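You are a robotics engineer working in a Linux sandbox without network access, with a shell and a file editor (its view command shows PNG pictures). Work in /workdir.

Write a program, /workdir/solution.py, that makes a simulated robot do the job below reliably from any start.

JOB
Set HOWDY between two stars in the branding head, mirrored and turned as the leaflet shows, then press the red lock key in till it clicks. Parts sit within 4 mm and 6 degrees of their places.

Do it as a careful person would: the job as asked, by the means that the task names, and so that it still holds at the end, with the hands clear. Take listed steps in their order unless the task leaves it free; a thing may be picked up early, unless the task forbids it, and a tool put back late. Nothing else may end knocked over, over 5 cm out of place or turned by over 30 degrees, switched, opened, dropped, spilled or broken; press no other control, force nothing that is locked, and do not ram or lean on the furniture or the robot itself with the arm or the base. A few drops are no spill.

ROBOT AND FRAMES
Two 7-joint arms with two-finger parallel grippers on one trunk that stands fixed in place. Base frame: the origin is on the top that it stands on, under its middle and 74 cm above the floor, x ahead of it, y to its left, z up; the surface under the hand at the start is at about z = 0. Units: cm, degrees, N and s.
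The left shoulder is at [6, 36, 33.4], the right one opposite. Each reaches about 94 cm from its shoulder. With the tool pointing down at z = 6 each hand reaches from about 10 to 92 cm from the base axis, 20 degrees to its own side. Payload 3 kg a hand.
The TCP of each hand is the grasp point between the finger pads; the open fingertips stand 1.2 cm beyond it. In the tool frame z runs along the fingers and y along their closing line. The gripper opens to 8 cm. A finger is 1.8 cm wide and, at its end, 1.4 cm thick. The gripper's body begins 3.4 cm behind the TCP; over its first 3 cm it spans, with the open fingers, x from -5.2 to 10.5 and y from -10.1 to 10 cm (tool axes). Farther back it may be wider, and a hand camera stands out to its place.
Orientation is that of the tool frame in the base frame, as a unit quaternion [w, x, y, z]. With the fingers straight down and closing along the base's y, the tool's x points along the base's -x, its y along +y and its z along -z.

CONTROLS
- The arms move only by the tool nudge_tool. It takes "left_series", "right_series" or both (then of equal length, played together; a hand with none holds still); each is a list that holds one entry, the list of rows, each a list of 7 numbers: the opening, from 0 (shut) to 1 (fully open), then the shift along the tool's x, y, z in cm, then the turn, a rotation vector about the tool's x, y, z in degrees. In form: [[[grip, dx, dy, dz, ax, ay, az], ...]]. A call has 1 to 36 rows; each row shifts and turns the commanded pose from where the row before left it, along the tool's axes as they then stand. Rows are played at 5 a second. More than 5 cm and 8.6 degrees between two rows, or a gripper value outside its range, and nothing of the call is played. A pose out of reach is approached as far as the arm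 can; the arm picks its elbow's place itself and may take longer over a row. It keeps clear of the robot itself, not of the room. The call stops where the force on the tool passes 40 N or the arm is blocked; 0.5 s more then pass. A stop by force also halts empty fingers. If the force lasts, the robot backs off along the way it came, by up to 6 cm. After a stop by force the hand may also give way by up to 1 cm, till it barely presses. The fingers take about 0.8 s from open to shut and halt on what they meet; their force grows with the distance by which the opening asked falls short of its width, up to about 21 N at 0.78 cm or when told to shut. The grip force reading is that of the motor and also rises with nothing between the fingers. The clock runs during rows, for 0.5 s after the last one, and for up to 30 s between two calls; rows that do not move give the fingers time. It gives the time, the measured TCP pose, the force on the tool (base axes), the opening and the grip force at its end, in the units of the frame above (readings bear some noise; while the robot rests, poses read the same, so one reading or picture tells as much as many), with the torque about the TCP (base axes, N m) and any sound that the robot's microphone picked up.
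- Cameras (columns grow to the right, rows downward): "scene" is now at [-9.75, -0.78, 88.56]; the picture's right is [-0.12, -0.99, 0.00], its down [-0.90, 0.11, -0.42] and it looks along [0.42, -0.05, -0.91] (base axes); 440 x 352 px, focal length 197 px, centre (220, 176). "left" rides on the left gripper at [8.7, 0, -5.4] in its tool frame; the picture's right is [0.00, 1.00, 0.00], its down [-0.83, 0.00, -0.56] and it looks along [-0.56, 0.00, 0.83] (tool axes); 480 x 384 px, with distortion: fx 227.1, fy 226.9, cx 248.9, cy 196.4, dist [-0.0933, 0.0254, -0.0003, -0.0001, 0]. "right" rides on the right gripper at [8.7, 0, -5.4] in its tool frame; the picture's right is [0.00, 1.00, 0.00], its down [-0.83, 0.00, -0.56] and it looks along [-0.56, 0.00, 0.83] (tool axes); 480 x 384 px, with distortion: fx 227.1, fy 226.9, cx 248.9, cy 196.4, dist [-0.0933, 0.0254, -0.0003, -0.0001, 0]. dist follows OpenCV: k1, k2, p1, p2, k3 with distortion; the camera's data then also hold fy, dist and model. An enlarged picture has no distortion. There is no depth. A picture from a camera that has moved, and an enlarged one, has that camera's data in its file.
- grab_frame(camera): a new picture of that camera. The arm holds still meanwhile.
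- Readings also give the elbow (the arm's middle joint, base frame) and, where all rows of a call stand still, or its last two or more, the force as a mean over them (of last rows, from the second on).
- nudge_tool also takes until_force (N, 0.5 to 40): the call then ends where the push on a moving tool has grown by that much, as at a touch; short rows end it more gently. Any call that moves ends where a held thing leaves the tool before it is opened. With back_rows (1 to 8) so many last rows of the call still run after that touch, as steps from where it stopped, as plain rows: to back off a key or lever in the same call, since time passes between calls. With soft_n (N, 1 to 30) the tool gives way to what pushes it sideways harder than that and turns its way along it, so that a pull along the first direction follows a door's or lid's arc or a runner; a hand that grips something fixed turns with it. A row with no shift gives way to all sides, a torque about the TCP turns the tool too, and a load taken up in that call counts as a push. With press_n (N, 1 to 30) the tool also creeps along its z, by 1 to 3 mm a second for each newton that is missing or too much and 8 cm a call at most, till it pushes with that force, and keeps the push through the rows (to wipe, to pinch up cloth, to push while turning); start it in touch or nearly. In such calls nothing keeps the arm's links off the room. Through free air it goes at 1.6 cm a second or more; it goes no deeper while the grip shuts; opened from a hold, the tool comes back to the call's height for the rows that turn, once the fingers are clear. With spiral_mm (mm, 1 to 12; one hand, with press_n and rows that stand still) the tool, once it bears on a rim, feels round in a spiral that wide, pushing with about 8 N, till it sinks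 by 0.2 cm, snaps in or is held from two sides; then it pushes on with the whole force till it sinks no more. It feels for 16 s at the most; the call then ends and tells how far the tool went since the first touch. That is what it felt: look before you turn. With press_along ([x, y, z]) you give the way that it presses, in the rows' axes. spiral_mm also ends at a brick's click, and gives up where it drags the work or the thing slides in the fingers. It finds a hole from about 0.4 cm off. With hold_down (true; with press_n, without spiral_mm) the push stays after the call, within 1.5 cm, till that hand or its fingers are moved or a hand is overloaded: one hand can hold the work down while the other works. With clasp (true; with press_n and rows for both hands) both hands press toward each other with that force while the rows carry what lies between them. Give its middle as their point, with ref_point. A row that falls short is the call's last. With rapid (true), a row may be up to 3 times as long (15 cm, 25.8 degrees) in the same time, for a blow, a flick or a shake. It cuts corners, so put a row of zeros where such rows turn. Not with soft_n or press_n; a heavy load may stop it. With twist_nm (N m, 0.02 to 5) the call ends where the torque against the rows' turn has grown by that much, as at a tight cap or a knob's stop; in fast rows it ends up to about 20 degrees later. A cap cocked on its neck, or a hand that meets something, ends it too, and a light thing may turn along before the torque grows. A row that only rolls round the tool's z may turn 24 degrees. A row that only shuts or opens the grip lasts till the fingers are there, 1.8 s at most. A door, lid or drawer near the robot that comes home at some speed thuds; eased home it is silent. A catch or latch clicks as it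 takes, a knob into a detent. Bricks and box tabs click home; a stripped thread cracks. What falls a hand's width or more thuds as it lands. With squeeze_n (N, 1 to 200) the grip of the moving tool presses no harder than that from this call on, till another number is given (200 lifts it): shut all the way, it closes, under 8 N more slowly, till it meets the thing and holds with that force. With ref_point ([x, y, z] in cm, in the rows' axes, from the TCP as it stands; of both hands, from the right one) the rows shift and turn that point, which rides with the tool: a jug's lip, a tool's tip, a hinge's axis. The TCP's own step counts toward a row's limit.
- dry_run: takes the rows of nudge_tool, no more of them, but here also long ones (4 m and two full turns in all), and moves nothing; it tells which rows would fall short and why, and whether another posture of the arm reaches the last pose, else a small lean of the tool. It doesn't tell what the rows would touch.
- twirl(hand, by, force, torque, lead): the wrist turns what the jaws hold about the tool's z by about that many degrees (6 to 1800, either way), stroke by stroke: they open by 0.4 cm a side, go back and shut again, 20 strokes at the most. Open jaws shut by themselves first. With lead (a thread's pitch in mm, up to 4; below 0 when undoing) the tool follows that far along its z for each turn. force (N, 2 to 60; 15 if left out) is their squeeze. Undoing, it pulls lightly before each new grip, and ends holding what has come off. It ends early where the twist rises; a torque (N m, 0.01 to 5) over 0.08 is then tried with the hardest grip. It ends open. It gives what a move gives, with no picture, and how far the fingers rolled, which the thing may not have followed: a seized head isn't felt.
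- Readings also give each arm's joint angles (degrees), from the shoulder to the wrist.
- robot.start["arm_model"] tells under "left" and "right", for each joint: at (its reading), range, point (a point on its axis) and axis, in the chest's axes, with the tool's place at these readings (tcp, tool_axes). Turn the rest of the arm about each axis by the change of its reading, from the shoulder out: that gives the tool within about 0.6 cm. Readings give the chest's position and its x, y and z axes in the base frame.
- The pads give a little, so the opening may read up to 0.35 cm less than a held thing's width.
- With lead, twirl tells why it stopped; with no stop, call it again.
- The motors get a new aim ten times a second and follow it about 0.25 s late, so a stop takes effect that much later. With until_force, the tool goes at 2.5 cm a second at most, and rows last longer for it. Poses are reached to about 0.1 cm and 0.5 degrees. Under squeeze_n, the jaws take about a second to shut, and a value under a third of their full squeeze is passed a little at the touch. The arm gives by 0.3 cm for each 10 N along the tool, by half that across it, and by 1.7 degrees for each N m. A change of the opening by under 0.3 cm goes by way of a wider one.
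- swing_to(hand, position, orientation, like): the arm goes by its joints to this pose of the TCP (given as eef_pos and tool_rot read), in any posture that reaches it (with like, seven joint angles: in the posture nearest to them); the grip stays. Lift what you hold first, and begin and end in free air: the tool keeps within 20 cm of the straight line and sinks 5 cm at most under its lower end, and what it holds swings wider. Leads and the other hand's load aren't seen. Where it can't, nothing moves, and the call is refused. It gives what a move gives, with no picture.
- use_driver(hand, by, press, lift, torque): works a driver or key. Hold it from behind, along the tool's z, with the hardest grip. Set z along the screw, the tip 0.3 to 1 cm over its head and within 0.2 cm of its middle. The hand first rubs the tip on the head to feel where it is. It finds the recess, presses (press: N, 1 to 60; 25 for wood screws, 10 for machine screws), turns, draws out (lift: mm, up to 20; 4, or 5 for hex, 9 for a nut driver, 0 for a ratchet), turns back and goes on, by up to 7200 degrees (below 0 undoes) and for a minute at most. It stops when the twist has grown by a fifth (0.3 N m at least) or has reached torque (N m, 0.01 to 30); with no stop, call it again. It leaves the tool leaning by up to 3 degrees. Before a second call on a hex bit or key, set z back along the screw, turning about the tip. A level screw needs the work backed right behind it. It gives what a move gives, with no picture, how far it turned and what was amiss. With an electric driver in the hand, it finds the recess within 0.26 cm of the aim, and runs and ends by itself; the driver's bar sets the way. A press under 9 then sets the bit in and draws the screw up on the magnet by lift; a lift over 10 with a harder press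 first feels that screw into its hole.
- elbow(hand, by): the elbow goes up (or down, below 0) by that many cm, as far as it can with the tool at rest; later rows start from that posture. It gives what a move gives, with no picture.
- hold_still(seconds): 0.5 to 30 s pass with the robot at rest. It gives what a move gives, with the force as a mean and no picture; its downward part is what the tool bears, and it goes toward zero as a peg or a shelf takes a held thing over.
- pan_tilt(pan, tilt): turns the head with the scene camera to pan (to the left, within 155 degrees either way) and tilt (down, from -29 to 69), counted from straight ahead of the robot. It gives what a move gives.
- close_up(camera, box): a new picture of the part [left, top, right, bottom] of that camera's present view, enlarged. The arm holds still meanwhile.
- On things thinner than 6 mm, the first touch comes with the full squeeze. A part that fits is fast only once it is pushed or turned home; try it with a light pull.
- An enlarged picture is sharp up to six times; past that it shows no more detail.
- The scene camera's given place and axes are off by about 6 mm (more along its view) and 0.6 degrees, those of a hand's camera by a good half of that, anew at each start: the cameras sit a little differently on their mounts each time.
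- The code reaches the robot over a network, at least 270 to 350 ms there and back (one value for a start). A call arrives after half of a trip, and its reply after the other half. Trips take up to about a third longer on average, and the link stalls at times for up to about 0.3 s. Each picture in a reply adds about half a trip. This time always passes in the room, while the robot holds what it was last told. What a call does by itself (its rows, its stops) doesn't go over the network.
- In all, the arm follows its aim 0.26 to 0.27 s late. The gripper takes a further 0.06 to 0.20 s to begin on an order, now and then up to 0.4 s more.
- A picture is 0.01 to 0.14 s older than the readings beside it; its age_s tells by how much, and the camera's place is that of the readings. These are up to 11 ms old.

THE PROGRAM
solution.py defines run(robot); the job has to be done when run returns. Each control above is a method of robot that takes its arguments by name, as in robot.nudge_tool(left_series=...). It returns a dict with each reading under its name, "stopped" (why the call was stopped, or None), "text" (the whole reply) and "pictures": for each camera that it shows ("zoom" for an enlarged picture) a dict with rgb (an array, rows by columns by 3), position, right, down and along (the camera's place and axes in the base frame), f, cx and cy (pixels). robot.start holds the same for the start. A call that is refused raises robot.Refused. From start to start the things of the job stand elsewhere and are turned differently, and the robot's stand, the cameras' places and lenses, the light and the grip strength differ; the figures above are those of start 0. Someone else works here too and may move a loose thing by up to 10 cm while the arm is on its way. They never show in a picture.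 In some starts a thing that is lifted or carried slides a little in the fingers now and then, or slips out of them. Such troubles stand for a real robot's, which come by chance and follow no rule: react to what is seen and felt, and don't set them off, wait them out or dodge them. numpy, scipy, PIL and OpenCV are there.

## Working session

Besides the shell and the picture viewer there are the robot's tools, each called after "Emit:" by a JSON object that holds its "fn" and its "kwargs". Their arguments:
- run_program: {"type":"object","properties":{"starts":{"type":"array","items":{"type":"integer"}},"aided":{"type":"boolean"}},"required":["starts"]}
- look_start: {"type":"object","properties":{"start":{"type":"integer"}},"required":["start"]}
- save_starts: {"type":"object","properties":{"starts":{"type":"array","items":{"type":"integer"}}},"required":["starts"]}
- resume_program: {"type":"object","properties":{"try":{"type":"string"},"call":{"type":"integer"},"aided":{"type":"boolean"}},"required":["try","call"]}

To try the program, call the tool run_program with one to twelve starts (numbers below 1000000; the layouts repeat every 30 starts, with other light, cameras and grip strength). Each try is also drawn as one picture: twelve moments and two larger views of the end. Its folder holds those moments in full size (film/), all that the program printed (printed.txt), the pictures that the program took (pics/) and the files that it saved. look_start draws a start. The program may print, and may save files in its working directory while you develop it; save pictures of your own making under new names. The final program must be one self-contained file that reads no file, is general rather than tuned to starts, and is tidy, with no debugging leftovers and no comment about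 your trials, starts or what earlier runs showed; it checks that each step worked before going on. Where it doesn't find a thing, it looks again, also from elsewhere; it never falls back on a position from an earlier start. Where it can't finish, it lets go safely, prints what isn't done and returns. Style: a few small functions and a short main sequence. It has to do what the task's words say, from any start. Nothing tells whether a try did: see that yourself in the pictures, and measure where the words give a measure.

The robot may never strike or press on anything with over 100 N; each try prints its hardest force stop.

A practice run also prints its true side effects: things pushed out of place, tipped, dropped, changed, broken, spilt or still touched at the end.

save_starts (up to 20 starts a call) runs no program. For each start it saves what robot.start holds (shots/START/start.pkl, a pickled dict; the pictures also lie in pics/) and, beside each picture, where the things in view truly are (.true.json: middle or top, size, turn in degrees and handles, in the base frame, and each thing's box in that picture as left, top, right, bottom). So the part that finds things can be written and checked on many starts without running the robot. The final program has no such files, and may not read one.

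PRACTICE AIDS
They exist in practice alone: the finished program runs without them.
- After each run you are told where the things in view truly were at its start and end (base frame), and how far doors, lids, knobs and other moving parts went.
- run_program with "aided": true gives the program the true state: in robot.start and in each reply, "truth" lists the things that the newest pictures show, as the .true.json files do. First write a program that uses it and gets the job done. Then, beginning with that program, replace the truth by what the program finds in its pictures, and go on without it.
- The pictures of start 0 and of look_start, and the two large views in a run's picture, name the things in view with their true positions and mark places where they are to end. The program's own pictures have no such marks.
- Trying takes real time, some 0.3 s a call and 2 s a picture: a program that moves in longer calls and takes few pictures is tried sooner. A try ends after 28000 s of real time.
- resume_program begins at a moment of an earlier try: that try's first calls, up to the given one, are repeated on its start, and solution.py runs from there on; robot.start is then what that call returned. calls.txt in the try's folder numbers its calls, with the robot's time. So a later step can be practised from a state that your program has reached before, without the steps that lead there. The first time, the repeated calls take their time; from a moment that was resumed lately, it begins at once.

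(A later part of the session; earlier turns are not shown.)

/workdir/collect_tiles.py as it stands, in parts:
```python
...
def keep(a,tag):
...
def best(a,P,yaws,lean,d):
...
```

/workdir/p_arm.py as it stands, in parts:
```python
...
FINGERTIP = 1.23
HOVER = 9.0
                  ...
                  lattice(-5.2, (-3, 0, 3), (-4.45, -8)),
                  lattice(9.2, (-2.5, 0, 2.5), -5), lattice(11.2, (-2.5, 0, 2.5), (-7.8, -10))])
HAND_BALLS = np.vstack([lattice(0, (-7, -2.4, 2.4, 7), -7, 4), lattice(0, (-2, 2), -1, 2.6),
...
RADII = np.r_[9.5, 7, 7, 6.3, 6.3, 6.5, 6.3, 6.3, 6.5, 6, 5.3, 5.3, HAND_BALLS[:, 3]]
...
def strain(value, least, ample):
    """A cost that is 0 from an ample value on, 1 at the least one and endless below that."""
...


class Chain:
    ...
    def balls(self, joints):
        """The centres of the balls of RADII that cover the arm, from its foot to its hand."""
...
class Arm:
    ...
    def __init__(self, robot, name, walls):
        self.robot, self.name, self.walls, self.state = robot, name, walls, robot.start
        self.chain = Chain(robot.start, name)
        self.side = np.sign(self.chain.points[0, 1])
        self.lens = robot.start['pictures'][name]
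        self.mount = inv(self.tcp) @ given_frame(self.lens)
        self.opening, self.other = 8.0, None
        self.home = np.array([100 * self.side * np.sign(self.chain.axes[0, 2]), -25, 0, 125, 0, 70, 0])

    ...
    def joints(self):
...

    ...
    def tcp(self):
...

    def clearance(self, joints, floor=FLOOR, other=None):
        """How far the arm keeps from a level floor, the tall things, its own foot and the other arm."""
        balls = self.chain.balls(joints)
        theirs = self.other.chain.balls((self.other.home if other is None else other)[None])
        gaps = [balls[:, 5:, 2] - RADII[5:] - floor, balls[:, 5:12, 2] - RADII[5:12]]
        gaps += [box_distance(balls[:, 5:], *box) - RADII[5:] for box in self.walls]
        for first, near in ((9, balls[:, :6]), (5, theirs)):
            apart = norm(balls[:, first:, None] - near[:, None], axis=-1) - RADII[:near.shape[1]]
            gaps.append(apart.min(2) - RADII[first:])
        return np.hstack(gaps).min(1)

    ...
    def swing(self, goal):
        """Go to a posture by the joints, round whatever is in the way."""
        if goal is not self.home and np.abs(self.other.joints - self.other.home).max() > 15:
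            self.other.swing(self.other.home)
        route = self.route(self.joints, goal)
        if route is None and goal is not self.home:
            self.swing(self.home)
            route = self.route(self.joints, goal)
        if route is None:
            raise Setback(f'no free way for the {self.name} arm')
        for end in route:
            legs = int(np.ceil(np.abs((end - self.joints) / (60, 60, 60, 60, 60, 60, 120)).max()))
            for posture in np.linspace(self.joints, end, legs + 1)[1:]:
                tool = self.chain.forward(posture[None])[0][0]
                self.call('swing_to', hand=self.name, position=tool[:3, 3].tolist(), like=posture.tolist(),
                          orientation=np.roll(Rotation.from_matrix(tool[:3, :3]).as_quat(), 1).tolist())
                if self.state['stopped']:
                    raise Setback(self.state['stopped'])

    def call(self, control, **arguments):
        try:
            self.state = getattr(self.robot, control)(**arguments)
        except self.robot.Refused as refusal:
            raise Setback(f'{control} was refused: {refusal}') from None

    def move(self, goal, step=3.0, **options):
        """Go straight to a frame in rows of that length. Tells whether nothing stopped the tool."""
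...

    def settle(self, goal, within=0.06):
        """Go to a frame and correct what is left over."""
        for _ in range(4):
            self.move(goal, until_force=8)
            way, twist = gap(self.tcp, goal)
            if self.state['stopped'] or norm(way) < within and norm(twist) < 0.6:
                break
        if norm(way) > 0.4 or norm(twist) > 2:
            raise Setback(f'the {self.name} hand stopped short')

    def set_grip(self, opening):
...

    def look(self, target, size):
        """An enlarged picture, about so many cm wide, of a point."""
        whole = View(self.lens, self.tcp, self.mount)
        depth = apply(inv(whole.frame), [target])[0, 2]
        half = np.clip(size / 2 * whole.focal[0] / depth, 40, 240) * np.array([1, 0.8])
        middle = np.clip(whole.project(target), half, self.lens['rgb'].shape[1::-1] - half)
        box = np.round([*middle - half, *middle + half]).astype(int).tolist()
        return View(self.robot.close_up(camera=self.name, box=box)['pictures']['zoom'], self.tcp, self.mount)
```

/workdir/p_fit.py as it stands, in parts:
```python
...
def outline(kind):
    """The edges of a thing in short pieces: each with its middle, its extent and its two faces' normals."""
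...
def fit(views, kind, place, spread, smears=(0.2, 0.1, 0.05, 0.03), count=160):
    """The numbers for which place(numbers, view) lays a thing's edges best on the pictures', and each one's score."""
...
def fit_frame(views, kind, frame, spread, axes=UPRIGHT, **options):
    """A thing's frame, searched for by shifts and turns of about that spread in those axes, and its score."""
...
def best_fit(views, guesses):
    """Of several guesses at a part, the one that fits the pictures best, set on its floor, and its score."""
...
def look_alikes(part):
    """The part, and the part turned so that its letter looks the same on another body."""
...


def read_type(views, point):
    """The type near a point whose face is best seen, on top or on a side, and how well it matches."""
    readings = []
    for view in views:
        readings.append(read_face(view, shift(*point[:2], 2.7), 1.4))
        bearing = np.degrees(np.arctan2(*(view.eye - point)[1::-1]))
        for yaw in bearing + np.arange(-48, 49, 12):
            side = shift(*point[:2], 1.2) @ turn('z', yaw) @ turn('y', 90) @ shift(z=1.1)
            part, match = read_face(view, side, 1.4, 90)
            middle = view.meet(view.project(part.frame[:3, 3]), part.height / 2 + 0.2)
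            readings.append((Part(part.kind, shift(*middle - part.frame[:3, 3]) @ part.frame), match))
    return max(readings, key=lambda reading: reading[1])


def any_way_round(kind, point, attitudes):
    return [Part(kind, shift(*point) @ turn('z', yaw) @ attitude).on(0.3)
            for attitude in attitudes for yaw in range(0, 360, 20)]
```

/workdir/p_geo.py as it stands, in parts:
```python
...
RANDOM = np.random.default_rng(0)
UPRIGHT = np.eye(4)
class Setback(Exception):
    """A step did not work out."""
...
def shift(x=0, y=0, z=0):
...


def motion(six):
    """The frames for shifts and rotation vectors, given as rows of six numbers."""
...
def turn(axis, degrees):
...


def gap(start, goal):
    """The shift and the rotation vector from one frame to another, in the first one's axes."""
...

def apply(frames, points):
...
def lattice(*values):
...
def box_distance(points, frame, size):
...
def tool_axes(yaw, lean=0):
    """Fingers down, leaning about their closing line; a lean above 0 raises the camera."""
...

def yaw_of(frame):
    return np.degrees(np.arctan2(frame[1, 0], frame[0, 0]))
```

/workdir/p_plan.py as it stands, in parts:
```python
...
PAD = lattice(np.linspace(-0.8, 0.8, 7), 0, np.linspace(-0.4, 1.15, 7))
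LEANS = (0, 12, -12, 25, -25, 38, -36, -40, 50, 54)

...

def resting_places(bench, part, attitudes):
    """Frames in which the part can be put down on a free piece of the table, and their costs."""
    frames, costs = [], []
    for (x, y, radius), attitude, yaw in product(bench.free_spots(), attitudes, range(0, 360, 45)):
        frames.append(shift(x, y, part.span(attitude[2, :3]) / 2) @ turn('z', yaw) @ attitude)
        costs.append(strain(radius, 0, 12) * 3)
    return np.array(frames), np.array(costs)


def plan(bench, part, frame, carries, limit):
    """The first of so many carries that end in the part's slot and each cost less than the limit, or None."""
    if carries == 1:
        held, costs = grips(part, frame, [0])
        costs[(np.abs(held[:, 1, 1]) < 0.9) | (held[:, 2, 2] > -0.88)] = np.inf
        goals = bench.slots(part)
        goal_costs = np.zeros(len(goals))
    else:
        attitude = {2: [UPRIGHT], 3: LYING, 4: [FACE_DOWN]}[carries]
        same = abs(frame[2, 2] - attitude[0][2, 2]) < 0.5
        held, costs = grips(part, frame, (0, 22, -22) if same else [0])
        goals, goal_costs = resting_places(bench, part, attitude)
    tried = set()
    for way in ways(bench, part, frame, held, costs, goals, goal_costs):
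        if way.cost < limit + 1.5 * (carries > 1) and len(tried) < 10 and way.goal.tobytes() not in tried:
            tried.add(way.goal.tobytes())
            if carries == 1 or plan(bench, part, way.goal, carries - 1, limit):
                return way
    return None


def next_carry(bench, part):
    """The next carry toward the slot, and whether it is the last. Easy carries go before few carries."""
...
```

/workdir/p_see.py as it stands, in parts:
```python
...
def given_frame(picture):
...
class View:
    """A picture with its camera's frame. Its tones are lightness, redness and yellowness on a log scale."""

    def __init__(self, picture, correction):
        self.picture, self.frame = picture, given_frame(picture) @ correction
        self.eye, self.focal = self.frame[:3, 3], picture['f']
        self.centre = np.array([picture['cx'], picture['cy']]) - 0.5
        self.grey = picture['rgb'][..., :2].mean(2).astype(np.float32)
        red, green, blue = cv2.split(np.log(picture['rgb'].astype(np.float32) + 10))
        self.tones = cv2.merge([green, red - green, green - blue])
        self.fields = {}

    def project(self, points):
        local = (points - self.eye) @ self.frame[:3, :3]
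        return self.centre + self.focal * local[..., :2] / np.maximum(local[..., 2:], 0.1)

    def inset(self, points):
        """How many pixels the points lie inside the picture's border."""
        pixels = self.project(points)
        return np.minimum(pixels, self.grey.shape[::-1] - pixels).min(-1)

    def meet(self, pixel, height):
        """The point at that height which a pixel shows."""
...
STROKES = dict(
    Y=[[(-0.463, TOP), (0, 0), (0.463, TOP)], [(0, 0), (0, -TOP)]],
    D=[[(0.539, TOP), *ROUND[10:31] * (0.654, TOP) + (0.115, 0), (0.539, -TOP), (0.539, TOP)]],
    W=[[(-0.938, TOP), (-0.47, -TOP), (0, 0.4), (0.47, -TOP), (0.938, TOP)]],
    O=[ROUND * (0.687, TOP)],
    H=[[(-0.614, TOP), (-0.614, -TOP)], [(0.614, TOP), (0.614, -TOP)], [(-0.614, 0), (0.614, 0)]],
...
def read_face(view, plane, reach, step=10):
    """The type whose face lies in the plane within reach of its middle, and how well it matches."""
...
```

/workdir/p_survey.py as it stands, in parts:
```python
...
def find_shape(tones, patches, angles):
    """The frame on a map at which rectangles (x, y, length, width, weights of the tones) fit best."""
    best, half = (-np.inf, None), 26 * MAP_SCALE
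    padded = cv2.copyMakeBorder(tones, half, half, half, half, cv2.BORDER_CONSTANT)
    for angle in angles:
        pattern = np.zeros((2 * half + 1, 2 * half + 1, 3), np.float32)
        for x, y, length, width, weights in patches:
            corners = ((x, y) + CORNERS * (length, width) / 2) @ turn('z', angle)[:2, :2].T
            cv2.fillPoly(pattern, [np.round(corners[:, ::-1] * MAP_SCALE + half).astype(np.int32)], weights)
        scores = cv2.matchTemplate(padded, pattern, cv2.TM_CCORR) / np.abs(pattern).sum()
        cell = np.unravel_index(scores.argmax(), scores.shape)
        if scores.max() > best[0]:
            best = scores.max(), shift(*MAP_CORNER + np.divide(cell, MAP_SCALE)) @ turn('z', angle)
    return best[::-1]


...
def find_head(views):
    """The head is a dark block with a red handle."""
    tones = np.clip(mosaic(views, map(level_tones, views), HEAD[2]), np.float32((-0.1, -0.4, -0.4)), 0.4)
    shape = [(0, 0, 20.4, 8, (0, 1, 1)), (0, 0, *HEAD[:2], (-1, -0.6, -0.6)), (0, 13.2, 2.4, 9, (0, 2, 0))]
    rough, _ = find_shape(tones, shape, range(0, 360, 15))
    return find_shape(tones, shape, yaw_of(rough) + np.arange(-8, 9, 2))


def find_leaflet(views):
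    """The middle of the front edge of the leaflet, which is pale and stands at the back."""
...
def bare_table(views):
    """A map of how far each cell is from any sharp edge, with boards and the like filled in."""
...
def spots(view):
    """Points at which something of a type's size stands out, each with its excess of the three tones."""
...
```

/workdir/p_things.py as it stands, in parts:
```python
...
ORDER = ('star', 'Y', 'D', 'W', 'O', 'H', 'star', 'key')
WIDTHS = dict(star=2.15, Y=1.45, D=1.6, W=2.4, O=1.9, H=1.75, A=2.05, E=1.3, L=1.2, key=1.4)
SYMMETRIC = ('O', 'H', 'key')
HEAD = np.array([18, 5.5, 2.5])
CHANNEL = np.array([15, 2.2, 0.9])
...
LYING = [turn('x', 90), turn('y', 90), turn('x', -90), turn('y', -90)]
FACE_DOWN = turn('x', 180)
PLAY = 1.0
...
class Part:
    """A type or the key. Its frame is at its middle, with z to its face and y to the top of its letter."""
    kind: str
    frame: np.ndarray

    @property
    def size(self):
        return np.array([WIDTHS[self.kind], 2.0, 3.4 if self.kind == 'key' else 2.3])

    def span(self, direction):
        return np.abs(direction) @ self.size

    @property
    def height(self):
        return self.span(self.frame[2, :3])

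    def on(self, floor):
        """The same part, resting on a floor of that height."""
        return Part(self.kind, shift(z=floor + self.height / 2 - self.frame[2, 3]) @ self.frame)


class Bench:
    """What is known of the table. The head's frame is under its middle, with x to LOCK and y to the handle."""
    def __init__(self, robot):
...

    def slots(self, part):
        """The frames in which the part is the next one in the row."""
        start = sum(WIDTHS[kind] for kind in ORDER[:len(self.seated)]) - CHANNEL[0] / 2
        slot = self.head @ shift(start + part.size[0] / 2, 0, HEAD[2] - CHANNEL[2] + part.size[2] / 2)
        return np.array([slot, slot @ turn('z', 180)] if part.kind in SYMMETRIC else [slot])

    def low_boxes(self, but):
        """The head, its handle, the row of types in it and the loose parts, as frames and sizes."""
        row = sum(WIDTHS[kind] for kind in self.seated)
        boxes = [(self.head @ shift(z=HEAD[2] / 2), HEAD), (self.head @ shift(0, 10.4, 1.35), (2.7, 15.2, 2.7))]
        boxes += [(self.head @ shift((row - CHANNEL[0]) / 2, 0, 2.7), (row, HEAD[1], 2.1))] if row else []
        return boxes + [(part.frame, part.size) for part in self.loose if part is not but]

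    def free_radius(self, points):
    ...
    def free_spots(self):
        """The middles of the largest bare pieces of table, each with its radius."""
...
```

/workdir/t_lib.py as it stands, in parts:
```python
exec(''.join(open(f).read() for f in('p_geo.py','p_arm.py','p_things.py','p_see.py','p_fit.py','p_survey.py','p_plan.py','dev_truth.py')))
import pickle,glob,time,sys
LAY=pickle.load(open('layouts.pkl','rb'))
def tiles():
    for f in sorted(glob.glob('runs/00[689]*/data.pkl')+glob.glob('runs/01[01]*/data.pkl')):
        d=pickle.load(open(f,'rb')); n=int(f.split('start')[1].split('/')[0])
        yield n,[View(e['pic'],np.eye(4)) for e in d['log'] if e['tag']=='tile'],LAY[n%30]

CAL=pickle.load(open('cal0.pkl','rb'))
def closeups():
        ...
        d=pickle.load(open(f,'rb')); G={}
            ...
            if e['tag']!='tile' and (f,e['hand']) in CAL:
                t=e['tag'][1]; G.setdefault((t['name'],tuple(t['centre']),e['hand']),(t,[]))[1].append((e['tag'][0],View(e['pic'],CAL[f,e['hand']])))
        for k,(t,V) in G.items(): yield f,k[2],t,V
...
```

```bash
cd /workdir && python3 - <<'E'
import re
def sub(f,a,b):
    s=open(f).read(); assert a in s,(f,a); open(f,'w').write(s.replace(a,b))
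# arm
sub('p_arm.py',"lattice(9.2, (-2.5, 0, 2.5), -5)","lattice(9.2, (-2.5, 0, 2.5), -4.5)")
sub('p_arm.py',"""        self.opening, self.other = 8.0, None
""","""        self.correction, self.calibrated = np.eye(4), False
        self.opening, self.other, self.sounds = 8.0, None, ''
""")
sub('p_arm.py',"""            raise Setback(f'{control} was refused: {refusal}') from None
""","""            raise Setback(f'{control} was refused: {refusal}') from None
        self.sounds += str(self.state.get('heard') or '')
""")
s=open('p_arm.py').read()
s=s[:s.index("    def look(self")]+'''    def look(self, target, size):
        """An enlarged picture, about so many cm wide, of a point."""
        local = apply(inv(self.tcp @ self.mount @ self.correction), [target])[0]
        scale = self.lens['f'] / max(local[2], 1)
        whole = np.array(self.lens['rgb'].shape[1::-1])
        half = whole / 2 * np.clip(size * scale / whole[0], 1 / 6, 1)
        middle = np.clip(local[:2] * scale + (self.lens['cx'], self.lens['cy']), half, whole - half)
        box = np.round([*middle - half, *middle + half]).astype(int).tolist()
        return View(self.robot.close_up(camera=self.name, box=box)['pictures']['zoom'], self)
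'''
open('p_arm.py','w').write(s)
# view
sub('p_see.py',"""    def __init__(self, picture, correction):
        self.picture, self.frame = picture, given_frame(picture) @ correction
        self.eye, self.focal = self.frame[:3, 3], picture['f']
""","""    def __init__(self, picture, arm):
        self.picture, self.arm, self.given, self.focal = picture, arm, given_frame(picture), picture['f']
""")
sub('p_see.py',"""        self.fields = {}
""","""        self.fields = {}

    @property
    def frame(self):
        return self.given @ self.arm.correction

    @property
    def eye(self):
        return self.frame[:3, 3]
""")
sub('t_lib.py',"View(e['pic'],np.eye(4))","View(e['pic'],NS(correction=np.eye(4)))")
sub('t_lib.py',"View(e['pic'],CAL[f,e['hand']])","View(e['pic'],NS(correction=CAL[f,e['hand']]))")
sub('t_lib.py',"import pickle,glob,time,sys","import pickle,glob,time,sys\nfrom types import SimpleNamespace as NS")
# readings
s=open('p_fit.py').read()
a=s.index("def read_type"); b=s.index("def any_way_round")
s=s[:a]+'''def readings(view, point):
    """The types whose faces a picture may show near a point, on top or on a side, and how well they match."""
    found = [read_face(view, shift(*point[:2], point[2] + 1.1), 1.4)]
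    for yaw in bearing(view.eye - point) + np.arange(-48, 49, 12):
        part, match = read_face(view, shift(*point) @ turn('z', yaw) @ turn('y', 90) @ shift(z=1.1), 1.4, 90)
        middle = view.meet(view.project(part.middle), part.height / 2 + 0.3)
        found.append((Part(part.kind, shift(*middle - part.middle) @ part.frame), match))
    return found


'''+s[b:]
open('p_fit.py','w').write(s)
sub('p_things.py','''    @property
    def height(self):''','''    @property
    def middle(self):
        return self.frame[:3, 3]

    @property
    def height(self):''')
sub('p_geo.py','''def yaw_of(frame):
    return np.degrees(np.arctan2(frame[1, 0], frame[0, 0]))''','''def bearing(direction):
    return np.degrees(np.arctan2(direction[1], direction[0]))''')
sub('p_survey.py',"yaw_of(rough)","bearing(rough[:, 0])")
# planner
sub('p_plan.py',"LEANS = (0, 12, -12, 25, -25, 38, -36, -40, 50, 54)","LEANS = (0, 12, -12, 25, -25, -32, 38, -38, 44, 50)")
s=open('p_plan.py').read()
a=s.index("def resting_places"); b=s.index("def plan(")
s=s[:a]+'''def resting_places(bench, part, frame, attitudes):
    """Frames in which the part can be let go on the bare table, and their costs. A type may tip the last bit."""
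    frames, costs, tip = [], [], 0 if part.kind == 'key' else 8
    for (x, y, radius), attitude, yaw in product(bench.free_spots(), attitudes, range(0, 360, 45)):
        tipped = attitude @ motion([0, 0, 0, *tip * np.cross(frame[2, :3], attitude[2, :3])])
        frames.append(Part(part.kind, shift(x, y) @ turn('z', yaw) @ tipped).on(0).frame)
        costs.append(strain(radius, 0, 12) * 3)
    return np.array(frames), np.array(costs)


def settled(part, frame):
    """The frame in which the part comes to rest when it is let go on the table at a frame."""
    up = frame[2, :3]
    return Part(part.kind, frame @ motion([0, 0, 0, *np.degrees(np.cross(np.round(up), up))])).on(0).frame


'''+s[b:]
s=s.replace("resting_places(bench, part, attitude)","resting_places(bench, part, frame, attitude)").replace("plan(bench, part, way.goal, carries - 1, limit)","plan(bench, part, settled(part, way.goal), carries - 1, limit)")
open('p_plan.py','w').write(s)
s=open('dev_truth.py').read()
if 'def yaw_of' not in s: open('dev_truth.py','a').write("def yaw_of(f): return bearing(f[:,0])\n")
E
cat > p_look.py <<'E'


# ---------------------------------------------------------------- looking about

SURE = 0.68
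CAMERA_TILT = 34


def in_sight(bench, eyes, point):
    """Whether neither an arm's foot nor a tall thing stands between each eye and the point."""
    lines = np.linspace(eyes, point, 12)[:-1]
    gaps = [box_distance(lines, *box) for box in bench.walls]
    for arm in bench.arms:
        gaps += [norm(lines - ball, axis=2) - radius for ball, radius in zip(arm.chain.balls(arm.home[None])[0, :6], RADII)]
    return np.min(gaps, (0, 1)) > 0


def aim_camera(bench, arms, point, yaws, tilt, distances):
    """Bring a camera to the easiest of these views of a point. Gives its arm and yaw, or None."""
    choices, options = lattice(yaws, distances), []
    for arm in arms:
        tools = np.array([shift(*point) @ tool_axes(yaw, CAMERA_TILT - tilt) @ shift(*-apply(arm.mount, [(0, 0, far)])[0])
                          for yaw, far in choices])
        postures, costs = arm.postures(tools)
        costs += choices[:, 1] / 15 + 0.7 * arm.parked
        costs[~in_sight(bench, (tools @ arm.mount)[:, :3, 3], point)] = np.inf
        options += [(cost, arm, yaw, posture) for cost, (yaw, _), posture in zip(costs, choices, postures)]
    cost, arm, yaw, posture = min(options, key=lambda option: option[0])
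    if np.isinf(cost):
        return None
    arm.swing(posture)
    return arm, yaw


def overview(bench):
    """Pictures of the whole table from high above, from slightly other places each time."""
    bench.walls[1:] = [(shift(70, 0, 13), (56, 200, 26))]
    views, aside = [], RANDOM.uniform(-3, 3)
    for arm in sorted(bench.arms, key=lambda arm: arm.parked):
        for y in np.array([48, 24, 0]) * arm.side + aside:
            tool = shift(36, y, 42) @ tool_axes(0, 28) @ shift(*-arm.mount[:3, 3])
            postures, costs = arm.postures(tool[None])
            if np.isfinite(costs[0]):
                arm.swing(postures[0])
                arm.set_grip(8)
                views += [arm.look((x, y, 1), 35) for x in (20, 43)]
    return views


def calibrate(bench, arm):
    """Find how the camera truly sits on the hand, and where the head is, from several views of the head."""
    middle, along, views = (bench.head @ shift(z=HEAD[2]))[:3, 3], bearing(bench.head[:, 0]), []
    for yaw, tilt, far in ((0, 35, 19), (45, 10, 38), (90, 20, 24), (135, 25, 32), (180, 35, 19)):
        if aim_camera(bench, [arm], middle, along + yaw + np.array([-10, 0, 10]), tilt, [far, far + 4]):
            views.append(arm.look(middle, 22))

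    def place(numbers, view):
        moved = motion(numbers[:, 6:] @ np.eye(6)[[0, 1, 5]])
        return view.frame @ inv(motion(numbers[:, :6])) @ inv(view.frame) @ bench.head @ moved

    spread = (0.3, 0.3, 0.6, 0.4, 0.4, 0.4, 0.5, 0.5, 2)
    numbers, scores = fit(views, 'head', place, spread, smears=(0.4, 0.2, 0.1, 0.05, 0.03), count=300)
    if len(views) < 3 or scores.min() < 0.5:
        raise Setback(f'the {arm.name} camera did not see the head where it was expected')
    bench.head = bench.head @ motion(numbers[0, 6:] @ np.eye(6)[[0, 1, 5]])
    arm.correction, arm.calibrated = arm.correction @ motion(numbers[0, :6]), True


def inspect(bench, point, kinds, hints=()):
    """The part near a point, looked at from more and more sides till it is known, or None."""
    views, read, yaws = [], [], np.arange(0, 360, 30)
    while len(yaws) and (aimed := aim_camera(bench, bench.arms, point, yaws, 40, (20, 28, 40, 55))):
        arm, yaw = aimed
        yaws = yaws[np.abs((yaws - yaw + 180) % 360 - 180) > 50]
        views.append(arm.look(point, 8))
        if kinds == ['key']:
            guesses = any_way_round('key', point, [UPRIGHT, FACE_DOWN, *LYING[:2]])
        else:
            read = sorted(read + readings(views[-1], point), key=lambda reading: -reading[1])[:8]
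            guesses = [part for part, _ in read]
        if len(views) > 1:
            part, _ = best_fit(views, [*hints, *guesses])
            part, score = best_fit(views, look_alikes(part))
            if score > SURE:
                return part
    hidden = [part for kind in set(kinds) for part in any_way_round(kind, point, [FACE_DOWN, *LYING[:2]])]
    part, score = best_fit(views, hidden) if len(views) > 1 else (None, 0)
    return part if score > SURE else None


def is_seated(views, part):
    """Whether the pictures show a part in the slot at which it is given."""
    frame, score = fit_frame(views, part.kind, part.frame, (0.15, 0.15, 0.2, 0, 0, 2))
    way, twist = gap(part.frame, frame)
    return score > 0.55 and norm(way) < 0.35 and norm(twist) < 4


def check_row(bench):
    """Look at the head from above, and count the parts that sit in their slots."""
    middle, views = (bench.head @ shift(z=HEAD[2]))[:3, 3], []
    for yaws in ((60, 90, 120), (-20, 0, 20, 160, 180, 200)):
        if aimed := aim_camera(bench, bench.arms, middle, bearing(bench.head[:, 0]) + np.array(yaws), 25, [24, 30]):
            views.append(aimed[0].look(middle, 21))
    follow_head(bench, views, 0.4)
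    bench.seated = []
    for kind in ORDER:
        if not is_seated(views, Part(kind, bench.slots(kind)[0])):
            break
        bench.seated.append(kind)


def follow_head(bench, views, spread):
    head, score = fit_frame(views, 'head', bench.head, (spread, spread, 0, 0, 0, 4 * spread))
    if score < 0.45:
        raise Setback('the head is not where it was')
    bench.head = head


def missing(bench):
    kinds = list(ORDER[len(bench.seated):])
    for part in bench.loose:
        if part.kind in kinds:
            kinds.remove(part.kind)
    return kinds


def is_new(bench, point, apart):
    row = [bench.row()] if bench.seated else []
    return all(norm((part.middle - point)[:2]) > apart for part in bench.loose) and all(box_distance(point, *box) > 0.3 for box in row)


def list_parts(bench, views):
    """Read the standing types in the overview, then look closely at red and brassy spots till all is found."""
    found = [(point, excess, *read_face(view, shift(*point[:2], 2.7), 1.6)) for view in views
             for point, excess in spots(view) if bench.may_hold_part(point)]
    bench.loose, tried = [], []
    for *_, part, match in sorted(found, key=lambda spot: -spot[3]):
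        if match > 0.84 and is_new(bench, part.middle, 1.6):
            bench.loose.append(part)
    for wanted, weights, least in (({'key'}, (0, 1, 0), 0.4), (set(STROKES), (0, -1, 1), 0.06)):
        def promise(spot):
            return spot[1] @ weights - 0.4 * (abs(spot[0][1] - bench.head[1, 3]) > 47)

        for point, *_ in sorted((spot for spot in found if spot[1] @ weights > least), key=promise, reverse=True)[:12]:
            kinds = [kind for kind in missing(bench) if kind in wanted]
            if kinds and is_new(bench, point, 2.4) and all(norm(point - other) > 2 for other in tried):
                tried.append(point)
                part = inspect(bench, point - (0, 0, 0.6), kinds)
                if part and is_new(bench, part.middle, 1.3):
                    bench.loose.append(part)


def survey(bench):
    """Find the head, the leaflet, the bare table, the parts already set and those still loose."""
    views = overview(bench)
    first_time = bench.head is None
    bench.head, bench.clutter = find_head(views), bare_table(views)
    bench.walls[1:] = [(find_leaflet(views) @ turn('x', -27) @ shift(0, 5, 15), (46, 14, 34))]
    bench.walls += [(shift(50, bench.head[1, 3] + side, 13), (40, 40, 26)) for side in (-80, 80)]
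    for arm in sorted(bench.arms, key=lambda arm: arm.parked):
        if not arm.calibrated:
            calibrate(bench, arm)
    if not first_time:
        check_row(bench)
    list_parts(bench, views)
E
cat > p_job.py <<'E'


# ---------------------------------------------------------------- handling

def relocate(part, view, spread):
    """Correct a resting part's frame from a close picture."""
    frame, score = fit_frame([view], part.kind, part.frame, (spread, spread, 0, 0, 0, 10 * spread))
    if score < 0.55:
        raise Setback(f'the {part.kind} is not where it was')
    part.frame = frame


def holds(arm):
    return arm.opening == 0 and arm.read('gripper_width') > 0.8


def take(part, way):
    """Home in on the part by sight, grip it and lift it."""
    arm, width = way.arm, part.size[np.abs(way.grip[:3, 1]).argmax()]
    arm.swing(way.above_start)
    arm.set_grip(part.span(way.grip[:3, 1]) + PLAY)
    for spread, height in ((0.25, 3), (0.12, 1.5)):
        relocate(part, arm.look(part.middle, 7), spread)
        arm.settle(shift(z=height) @ part.frame @ way.grip, 0.1)
    arm.settle(part.frame @ way.grip, 0.1, step=0.4)
    if not -0.45 < arm.set_grip(0) - width < 0.2:
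        arm.set_grip(arm.read('gripper_width') + PLAY)
        raise Setback(f'the fingers did not close on the {part.kind} as they should')
    arm.rise(HOVER)


def put_down(arm, tool):
    """Lower what the hand holds till it touches, near that frame of the tool, and let go."""
    if not holds(arm):
        raise Setback('the part slipped out of the fingers')
    if arm.move(shift(z=2.5) @ tool, until_force=4):
        arm.move(shift(z=-0.5) @ tool, 0.2, until_force=2.5)
    arm.release()


def in_hand(arm, part, grip):
    """The tool's frame in that of the part which it holds, as a picture shows it."""
    if not holds(arm):
        raise Setback(f'the {part.kind} slipped out of the fingers')
    tool = arm.tcp
    expected = tool @ inv(grip)
    views = [arm.look(expected[:3, 3], 6)]
    for spread in (1, 3):
        frame, score = fit_frame(views, part.kind, expected, spread * np.array([0.15, 0.08, 0.15, 0, 3, 0]), tool)
        if score > 0.55:
            return inv(frame) @ tool
    raise Setback(f'the {part.kind} does not sit in the fingers as it should')


def enter(arm, part, grip, entry):
    """Line the part up over the channel and lower it in."""
    above = shift(z=CHANNEL[2] + 0.7) @ entry
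    for aside in (0, 0.07, -0.07, 0.14, -0.14):
        grip = in_hand(arm, part, grip)
        arm.settle(above @ shift(y=aside) @ grip)
        grip = in_hand(arm, part, grip)
        arm.settle(above @ shift(y=aside) @ grip)
        arm.move(shift(z=0.15) @ entry @ shift(y=aside) @ grip, 0.2, until_force=8)
        if (arm.tcp @ inv(grip))[2, 3] - entry[2, 3] < 0.45:
            return
        arm.rise(1)
    raise Setback(f'the {part.kind} does not go into the channel')


def seat(bench, part, way):
    """Set the held part into the channel, slide it against the row and see that it sits there."""
    arm, place = way.arm, inv(bench.head) @ way.goal
    follow_head(bench, [arm.look((way.goal[:3, 3] + bench.head[:3, 3]) / 2, 24)], 0.15)
    slot, along = bench.head @ place, bench.head[:3, 0]
    enter(arm, part, way.grip, shift(*along * (0.1 if part.kind == 'key' else 0.35)) @ slot)
    if part.kind != 'key':
        arm.move(shift(*along * -0.7) @ arm.tcp, 0.06, until_force=2.5)
    arm.release()
    if not is_seated([arm.look(slot[:3, 3], 7)], Part(part.kind, slot)):
        raise Setback(f'the {part.kind} does not sit in its slot')


def carry(bench, part, way, last):
    """Bring the part to its slot or to a stop on the way there; put it back if that fails."""
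    take(part, way)
    try:
        way.arm.swing(way.above_goal)
        if last:
            seat(bench, part, way)
        else:
            put_down(way.arm, way.goal @ way.grip)
            part.frame = settled(part, way.goal)
    except Setback:
        if holds(way.arm):
            way.arm.rise_to(way.goal[2, 3] + HOVER)
            way.arm.swing(way.above_start)
            put_down(way.arm, part.frame @ way.grip)
        raise


def set_next(bench):
    """Set the next part of the row; one that lies badly is first stood up or moved to a better place."""
    kind = ORDER[len(bench.seated)]
    part = next((part for part in bench.loose if part.kind == kind), None)
    for _ in range(6):
        seen = part and inspect(bench, part.middle, [kind], [part])
        if not seen or seen.kind != kind:
            raise Setback(f'the {kind} was not found')
        part.frame = seen.frame
        way, last = next_carry(bench, part)
        carry(bench, part, way, last)
        if last:
            bench.loose.remove(part)
            bench.seated.append(kind)
            return
    raise Setback(f'the {kind} could not be stood up')


def lock(bench):
    """Press on the key with the shut fingertips, harder and harder, till it clicks."""
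    top = bench.head @ shift(sum(map(WIDTHS.get, ORDER)) - WIDTHS['key'] / 2 - CHANNEL[0] / 2 + 0.05, 0, HEAD[2] - CHANNEL[2] + 3.4)
    tools = np.array([top @ tool_axes(yaw) @ shift(z=-FINGERTIP) for yaw in range(0, 360, 90)])
    options = [(cost + arm.parked, arm, posture, tool) for arm in bench.arms
               for posture, cost, tool in zip(*arm.postures(tools, HOVER), tools)]
    _, arm, posture, tool = min(options, key=lambda option: option[0])
    arm.swing(posture)
    arm.set_grip(0)
    follow_head(bench, [arm.look(top[:3, 3], 24)], 0.15)
    arm.settle(shift(z=0.8) @ tool)
    for force in (8, 8, 10):
        arm.move(shift(z=-1.5) @ tool, 0.1, until_force=force)
        if clicked(bench):
            break
    arm.rise(HOVER)
    if not clicked(bench):
        raise Setback('the key did not click')


def clicked(bench):
    return any(word in arm.sounds for arm in bench.arms for word in ('snap', 'click'))


def clear_hands(bench):
    """Let go, lift both hands out of the work and park them."""
    for arm in bench.arms:
        if not arm.parked:
            arm.rise_to(37 if bench.head is None else 14)
    for arm in sorted(bench.arms, key=lambda arm: -arm.side * arm.tcp[1, 3]):
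        if not arm.parked:
            arm.swing(arm.home)


def run(robot):
    bench = Bench(robot)
    for _ in range(12):
        try:
            clear_hands(bench)
            survey(bench)
            while len(bench.seated) < len(ORDER):
                set_next(bench)
            lock(bench)
            break
        except Setback as setback:
            print('Looking again, since', setback)
    clear_hands(bench)
    print('Done.' if clicked(bench) else f'Not done: {ORDER[len(bench.seated):]} not set, key not locked.')
E
python3 - <<'E'
import os; os.chdir('/workdir')
def sub(f,a,b):
    s=open(f).read(); assert a in s,(f,a); open(f,'w').write(s.replace(a,b))
sub('p_survey.py',"""    rough, _ = find_shape(""","""    rough = find_shape(""")
sub('p_survey.py',"    return best[::-1]\n","    return best[1]\n")
sub('p_arm.py','''    def clearance(self, joints, floor''','''    @property
    def parked(self):
        return np.abs(self.joints - self.home).max() < 15

    def clearance(self, joints, floor''')
sub('p_arm.py',"if goal is not self.home and np.abs(self.other.joints - self.other.home).max() > 15:","if goal is not self.home and not self.other.parked:")
sub('p_arm.py','''    def settle(self, goal, within=0.06):
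        """Go to a frame and correct what is left over."""
        for _ in range(4):
            self.move(goal, until_force=8)''','''    def rise(self, height):
        self.move(shift(z=height) @ self.tcp, 1.5)

    def rise_to(self, level):
        if self.tcp[2, 3] < level:
            self.rise(level - self.tcp[2, 3])

    def settle(self, goal, within=0.06, step=3.0):
        """Go to a frame and correct what is left over."""
        for _ in range(4):
            self.move(goal, step, until_force=5)''')
sub('p_arm.py','''    def look(self, target''','''    def release(self):
        self.set_grip(self.read('gripper_width') + PLAY)
        self.rise(HOVER)

    def look(self, target''')
sub('p_things.py','''    def slots(self, part):
        """The frames in which the part is the next one in the row."""
        start = sum(WIDTHS[kind] for kind in ORDER[:len(self.seated)]) - CHANNEL[0] / 2
        slot = self.head @ shift(start + part.size[0] / 2, 0, HEAD[2] - CHANNEL[2] + part.size[2] / 2)
        return np.array([slot, slot @ turn('z', 180)] if part.kind in SYMMETRIC else [slot])

    def low_boxes(self, but):
        """The head, its handle, the row of types in it and the loose parts, as frames and sizes."""
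        row = sum(WIDTHS[kind] for kind in self.seated)
        boxes = [(self.head @ shift(z=HEAD[2] / 2), HEAD), (self.head @ shift(0, 10.4, 1.35), (2.7, 15.2, 2.7))]
        boxes += [(self.head @ shift((row - CHANNEL[0]) / 2, 0, 2.7), (row, HEAD[1], 2.1))] if row else []
        return boxes + [(part.frame, part.size) for part in self.loose if part is not but]
''','''    def slots(self, kind):
        """The frames in which a part of that kind is the next one in the row."""
        x = sum(map(WIDTHS.get, self.seated)) + (WIDTHS[kind] - CHANNEL[0]) / 2
        slot = Part(kind, self.head @ shift(x)).on(HEAD[2] - CHANNEL[2]).frame
        return np.array([slot, slot @ turn('z', 180)] if kind in SYMMETRIC else [slot])

    def row(self):
        length = sum(map(WIDTHS.get, self.seated))
        return self.head @ shift((length - CHANNEL[0]) / 2, 0, 2.7), (length, HEAD[1], 2.1)

    def handle(self):
        return self.head @ shift(0, 10.4, 1.35), (2.7, 15.2, 2.7)

    def low_boxes(self, but):
        """The head, its handle, the row of types in it and the loose parts, as frames and sizes."""
        boxes = [(self.head @ shift(z=HEAD[2] / 2), HEAD), self.handle()] + [self.row()] * bool(self.seated)
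        return boxes + [(part.frame, part.size) for part in self.loose if part is not but]

    def may_hold_part(self, point):
        """Whether a point is clear of the tall things, the handle and the arms' feet."""
        gaps = [box_distance(point, *box) - 0.5 for box in (*self.walls, self.handle())]
        return min(gaps + [norm((point - arm.chain.points[0])[:2]) - 9 for arm in self.arms]) > 0
''')
sub('p_plan.py',"bench.slots(part)","bench.slots(part.kind)")
sub('t_lib.py',"'p_plan.py',","'p_plan.py','p_look.py','p_job.py',")
E
cat > dev_log.py <<'E'


# ---- dev only
import pickle, time, traceback
np.set_printoptions(precision=2,suppress=True,linewidth=170)
LOG=open('log.txt','w'); SHEET=[]; STATE={}; KEEP=[]
def log(*a):
    print('%5.0f'%max([x.state['time'] for x in STATE['b'].arms] if 'b' in STATE else [0]),*a,file=LOG,flush=True)
def overlay(v,kind,frame,text):
    im=v.picture['rgb'].copy(); P=outline(kind)
    facing=(P[:,2:]*(apply(inv(frame),[v.eye])-P[:,0])[:,None]).sum(2).max(1)>0
    for u in np.clip(v.project(apply(frame,P[facing,0])),-999,999): cv2.circle(im,tuple(np.round(u*8).astype(int).tolist()),12,(0,255,255),-1,cv2.LINE_AA,3)
    im=cv2.resize(im,(260,208),interpolation=cv2.INTER_AREA); cv2.putText(im,text,(3,14),0,.45,(255,255,0),1,cv2.LINE_AA); SHEET.append(im)
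def wrap(name,after=None,before=None,owner=None):
    f=getattr(owner,name) if owner else globals()[name]
    def g(*a,**k):
        if before: before(*a,**k)
        r=f(*a,**k)
        if after: after(r,*a,**k)
        return r
    setattr(owner,name,g) if owner else globals().__setitem__(name,g)
def who():
    return [s.name for s in traceback.extract_stack() if s.name not in('g','who','<lambda>','<listcomp>','ff','refined')][-1]
def ff(r,views,kind,frame,spread,*a,**k):
    w=who()
    if w=='best_fit': return
    g=gap(frame,r[0]); log('  ',w,kind,'s %.2f'%r[1],g[0],g[1].round(1),'#%d'%len(SHEET)); overlay(views[-1],kind,r[0],'%d %s %.2f'%(len(SHEET),w,r[1]))
    KEEP.append((w,[(v.picture,v.arm.correction) for v in views],kind,frame,spread,a,r))
def bf(r,views,guesses):
    log('   best_fit',len(views),len(guesses),r[0].kind,'s %.2f'%r[1],r[0].middle,r[0].frame[2,:3].round(),'%.0f'%bearing(r[0].frame[:,0]),'#%d'%len(SHEET))
    if len(guesses) not in range(6,12): overlay(views[-1],r[0].kind,r[0].frame,'%d insp %.2f'%(len(SHEET),r[1]))
    KEEP.append(('best_fit',[(v.picture,v.arm.correction) for v in views],[(g.kind,g.frame) for g in guesses],(r[0].kind,r[0].frame,r[1])))
def cal(r,views,kind,place,spread,**k):
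    if len(spread)==9:
        log('cal',r[0][0],r[1]); KEEP.append(('cal',[(v.picture,v.arm.correction) for v in views],STATE['b'].head,r))
        for v in views[::4]: overlay(v,'head',place(r[0],v)[0],'%d cal'%len(SHEET))
wrap('fit_frame',ff); wrap('best_fit',bf); wrap('fit',cal)
wrap('__init__',lambda r,b,robot:STATE.update(b=b),owner=Bench)
wrap('overview',lambda r,b:KEEP.append(('tiles',[(v.picture,v.arm.name) for v in r])))
wrap('list_parts',lambda r,b,v:log('parts',[(p.kind,*p.middle[:2].round(1).tolist(),round(p.frame[2,2])) for p in b.loose],'seated',len(b.seated),'head',b.head[:2,3],'%.1f'%bearing(b.head[:,0])))
wrap('next_carry',lambda r,b,p:log('PLAN',p.kind,r[0].arm.name,'cost %.1f'%r[0].cost,'last',r[1],r[0].goal[:3,3],'lean %.0f'%np.degrees(np.arcsin((p.frame@r[0].grip)[2,0])),'grip',r[0].grip[:3,3],r[0].above_start.round()))
def mv(r,a,goal,step=3,**k):
    if a.state['stopped'] or step<0.3: log('     move',a.name,k,'step',step,'left',goal[:3,3]-a.tcp[:3,3],'F',a.read('wrist_force'),str(a.state['stopped'])[:40],a.state.get('heard') or '')
wrap('move',mv,owner=Arm)
wrap('set_grip',lambda r,a,o:log('     grip',r) if o==0 else 0,owner=Arm)
wrap('call',lambda r,a,c,**k:log('HEARD',c,a.state['heard']) if a.state.get('heard') else 0,owner=Arm)
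wrap('__init__',lambda r,s,*a:log('SETBACK',*a),owner=Setback)
def sw(r,a,goal):
    d=np.abs(a.joints-goal).max()
    if d>15: log('   swing off by %.0f'%d,a.joints.round(),goal.round())
wrap('swing',sw,owner=Arm)
_run=run
def run(robot):
    t0=time.time()
    try: _run(robot)
    except Exception: print(traceback.format_exc()[-900:])
    print('real %.0f s, sim %.0f s'%(time.time()-t0,max(a.state['time'] for a in STATE['b'].arms)))
    for n in range(0,len(SHEET),36):
        I=SHEET[n:n+36]; I=I+[I[0]*0]*(-len(I)%6); cv2.imwrite('sheet%d.jpg'%(n//36),np.vstack([np.hstack(I[i:i+6]) for i in range(0,len(I),6)])[...,::-1])
    pickle.dump(KEEP,open('keep.pkl','wb'))
E
cat > build.sh <<'E'
cd /workdir; cat p_geo.py p_arm.py p_things.py p_see.py p_fit.py p_survey.py p_plan.py p_look.py p_job.py > solution.py
[ "$1" = dev ] && cat dev_log.py >> solution.py
python3 -c "import ast;ast.parse(open('solution.py').read())"; wc -l solution.py
E
sh build.sh dev
df -h /workdir | tail -1
```

```text
1248 solution.py
/dev/vda        252G  2.4G   79G   3% /
```

Emit:
{"fn": "run_program", "kwargs": {"starts": [0]}}

```text
start 0: the program ran to its end; ended at 950 s after 453 calls; force stops 0; side effects: none; picture: runs/016_start0/film.png
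truly, at the start (base frame, cm): branding head middle [39.6, -2.0, 1.4], turned -90.0 degrees; star type middle [21.0, 1.4, 1.2], turned -24.0 degrees; letter y type middle [48.1, -14.7, 1.2], turned 34.0 degrees; letter w type middle [37.5, -20.9, 2.0], turned -34.0 degrees; letter o type middle [46.4, -20.3, 1.2], turned 174.0 degrees; star type middle [18.9, 20.8, 1.2], turned -105.0 degrees; howdy hat brand leaflet middle [64.4, 3.4, 13.3], turned -90.0 degrees; type board middle [31.4, -25.6, 0.4], turned -95.0 degrees; type board middle [32.8, 19.7, 0.4], turned -102.0 degrees
truly, at the end (base frame, cm): branding head middle [39.6, -2.0, 1.4], turned -90.0 degrees; letter y type middle [32.0, 2.6, 2.8], turned -90.0 degrees; letter w type middle [32.0, -0.9, 2.8], turned -90.0 degrees; letter o type middle [32.0, -3.1, 2.8], turned -90.0 degrees; letter h type middle [32.0, -4.9, 2.8], turned -90.0 degrees; star type middle [32.0, -6.8, 2.8], turned -90.0 degrees; lock key middle [32.0, -8.8, 3.3], turned 90.0 degrees
Looking again, since the star does not sit in its slot
Looking again, since the star is not where it was
Done.
real 636 s, sim 950 s
```

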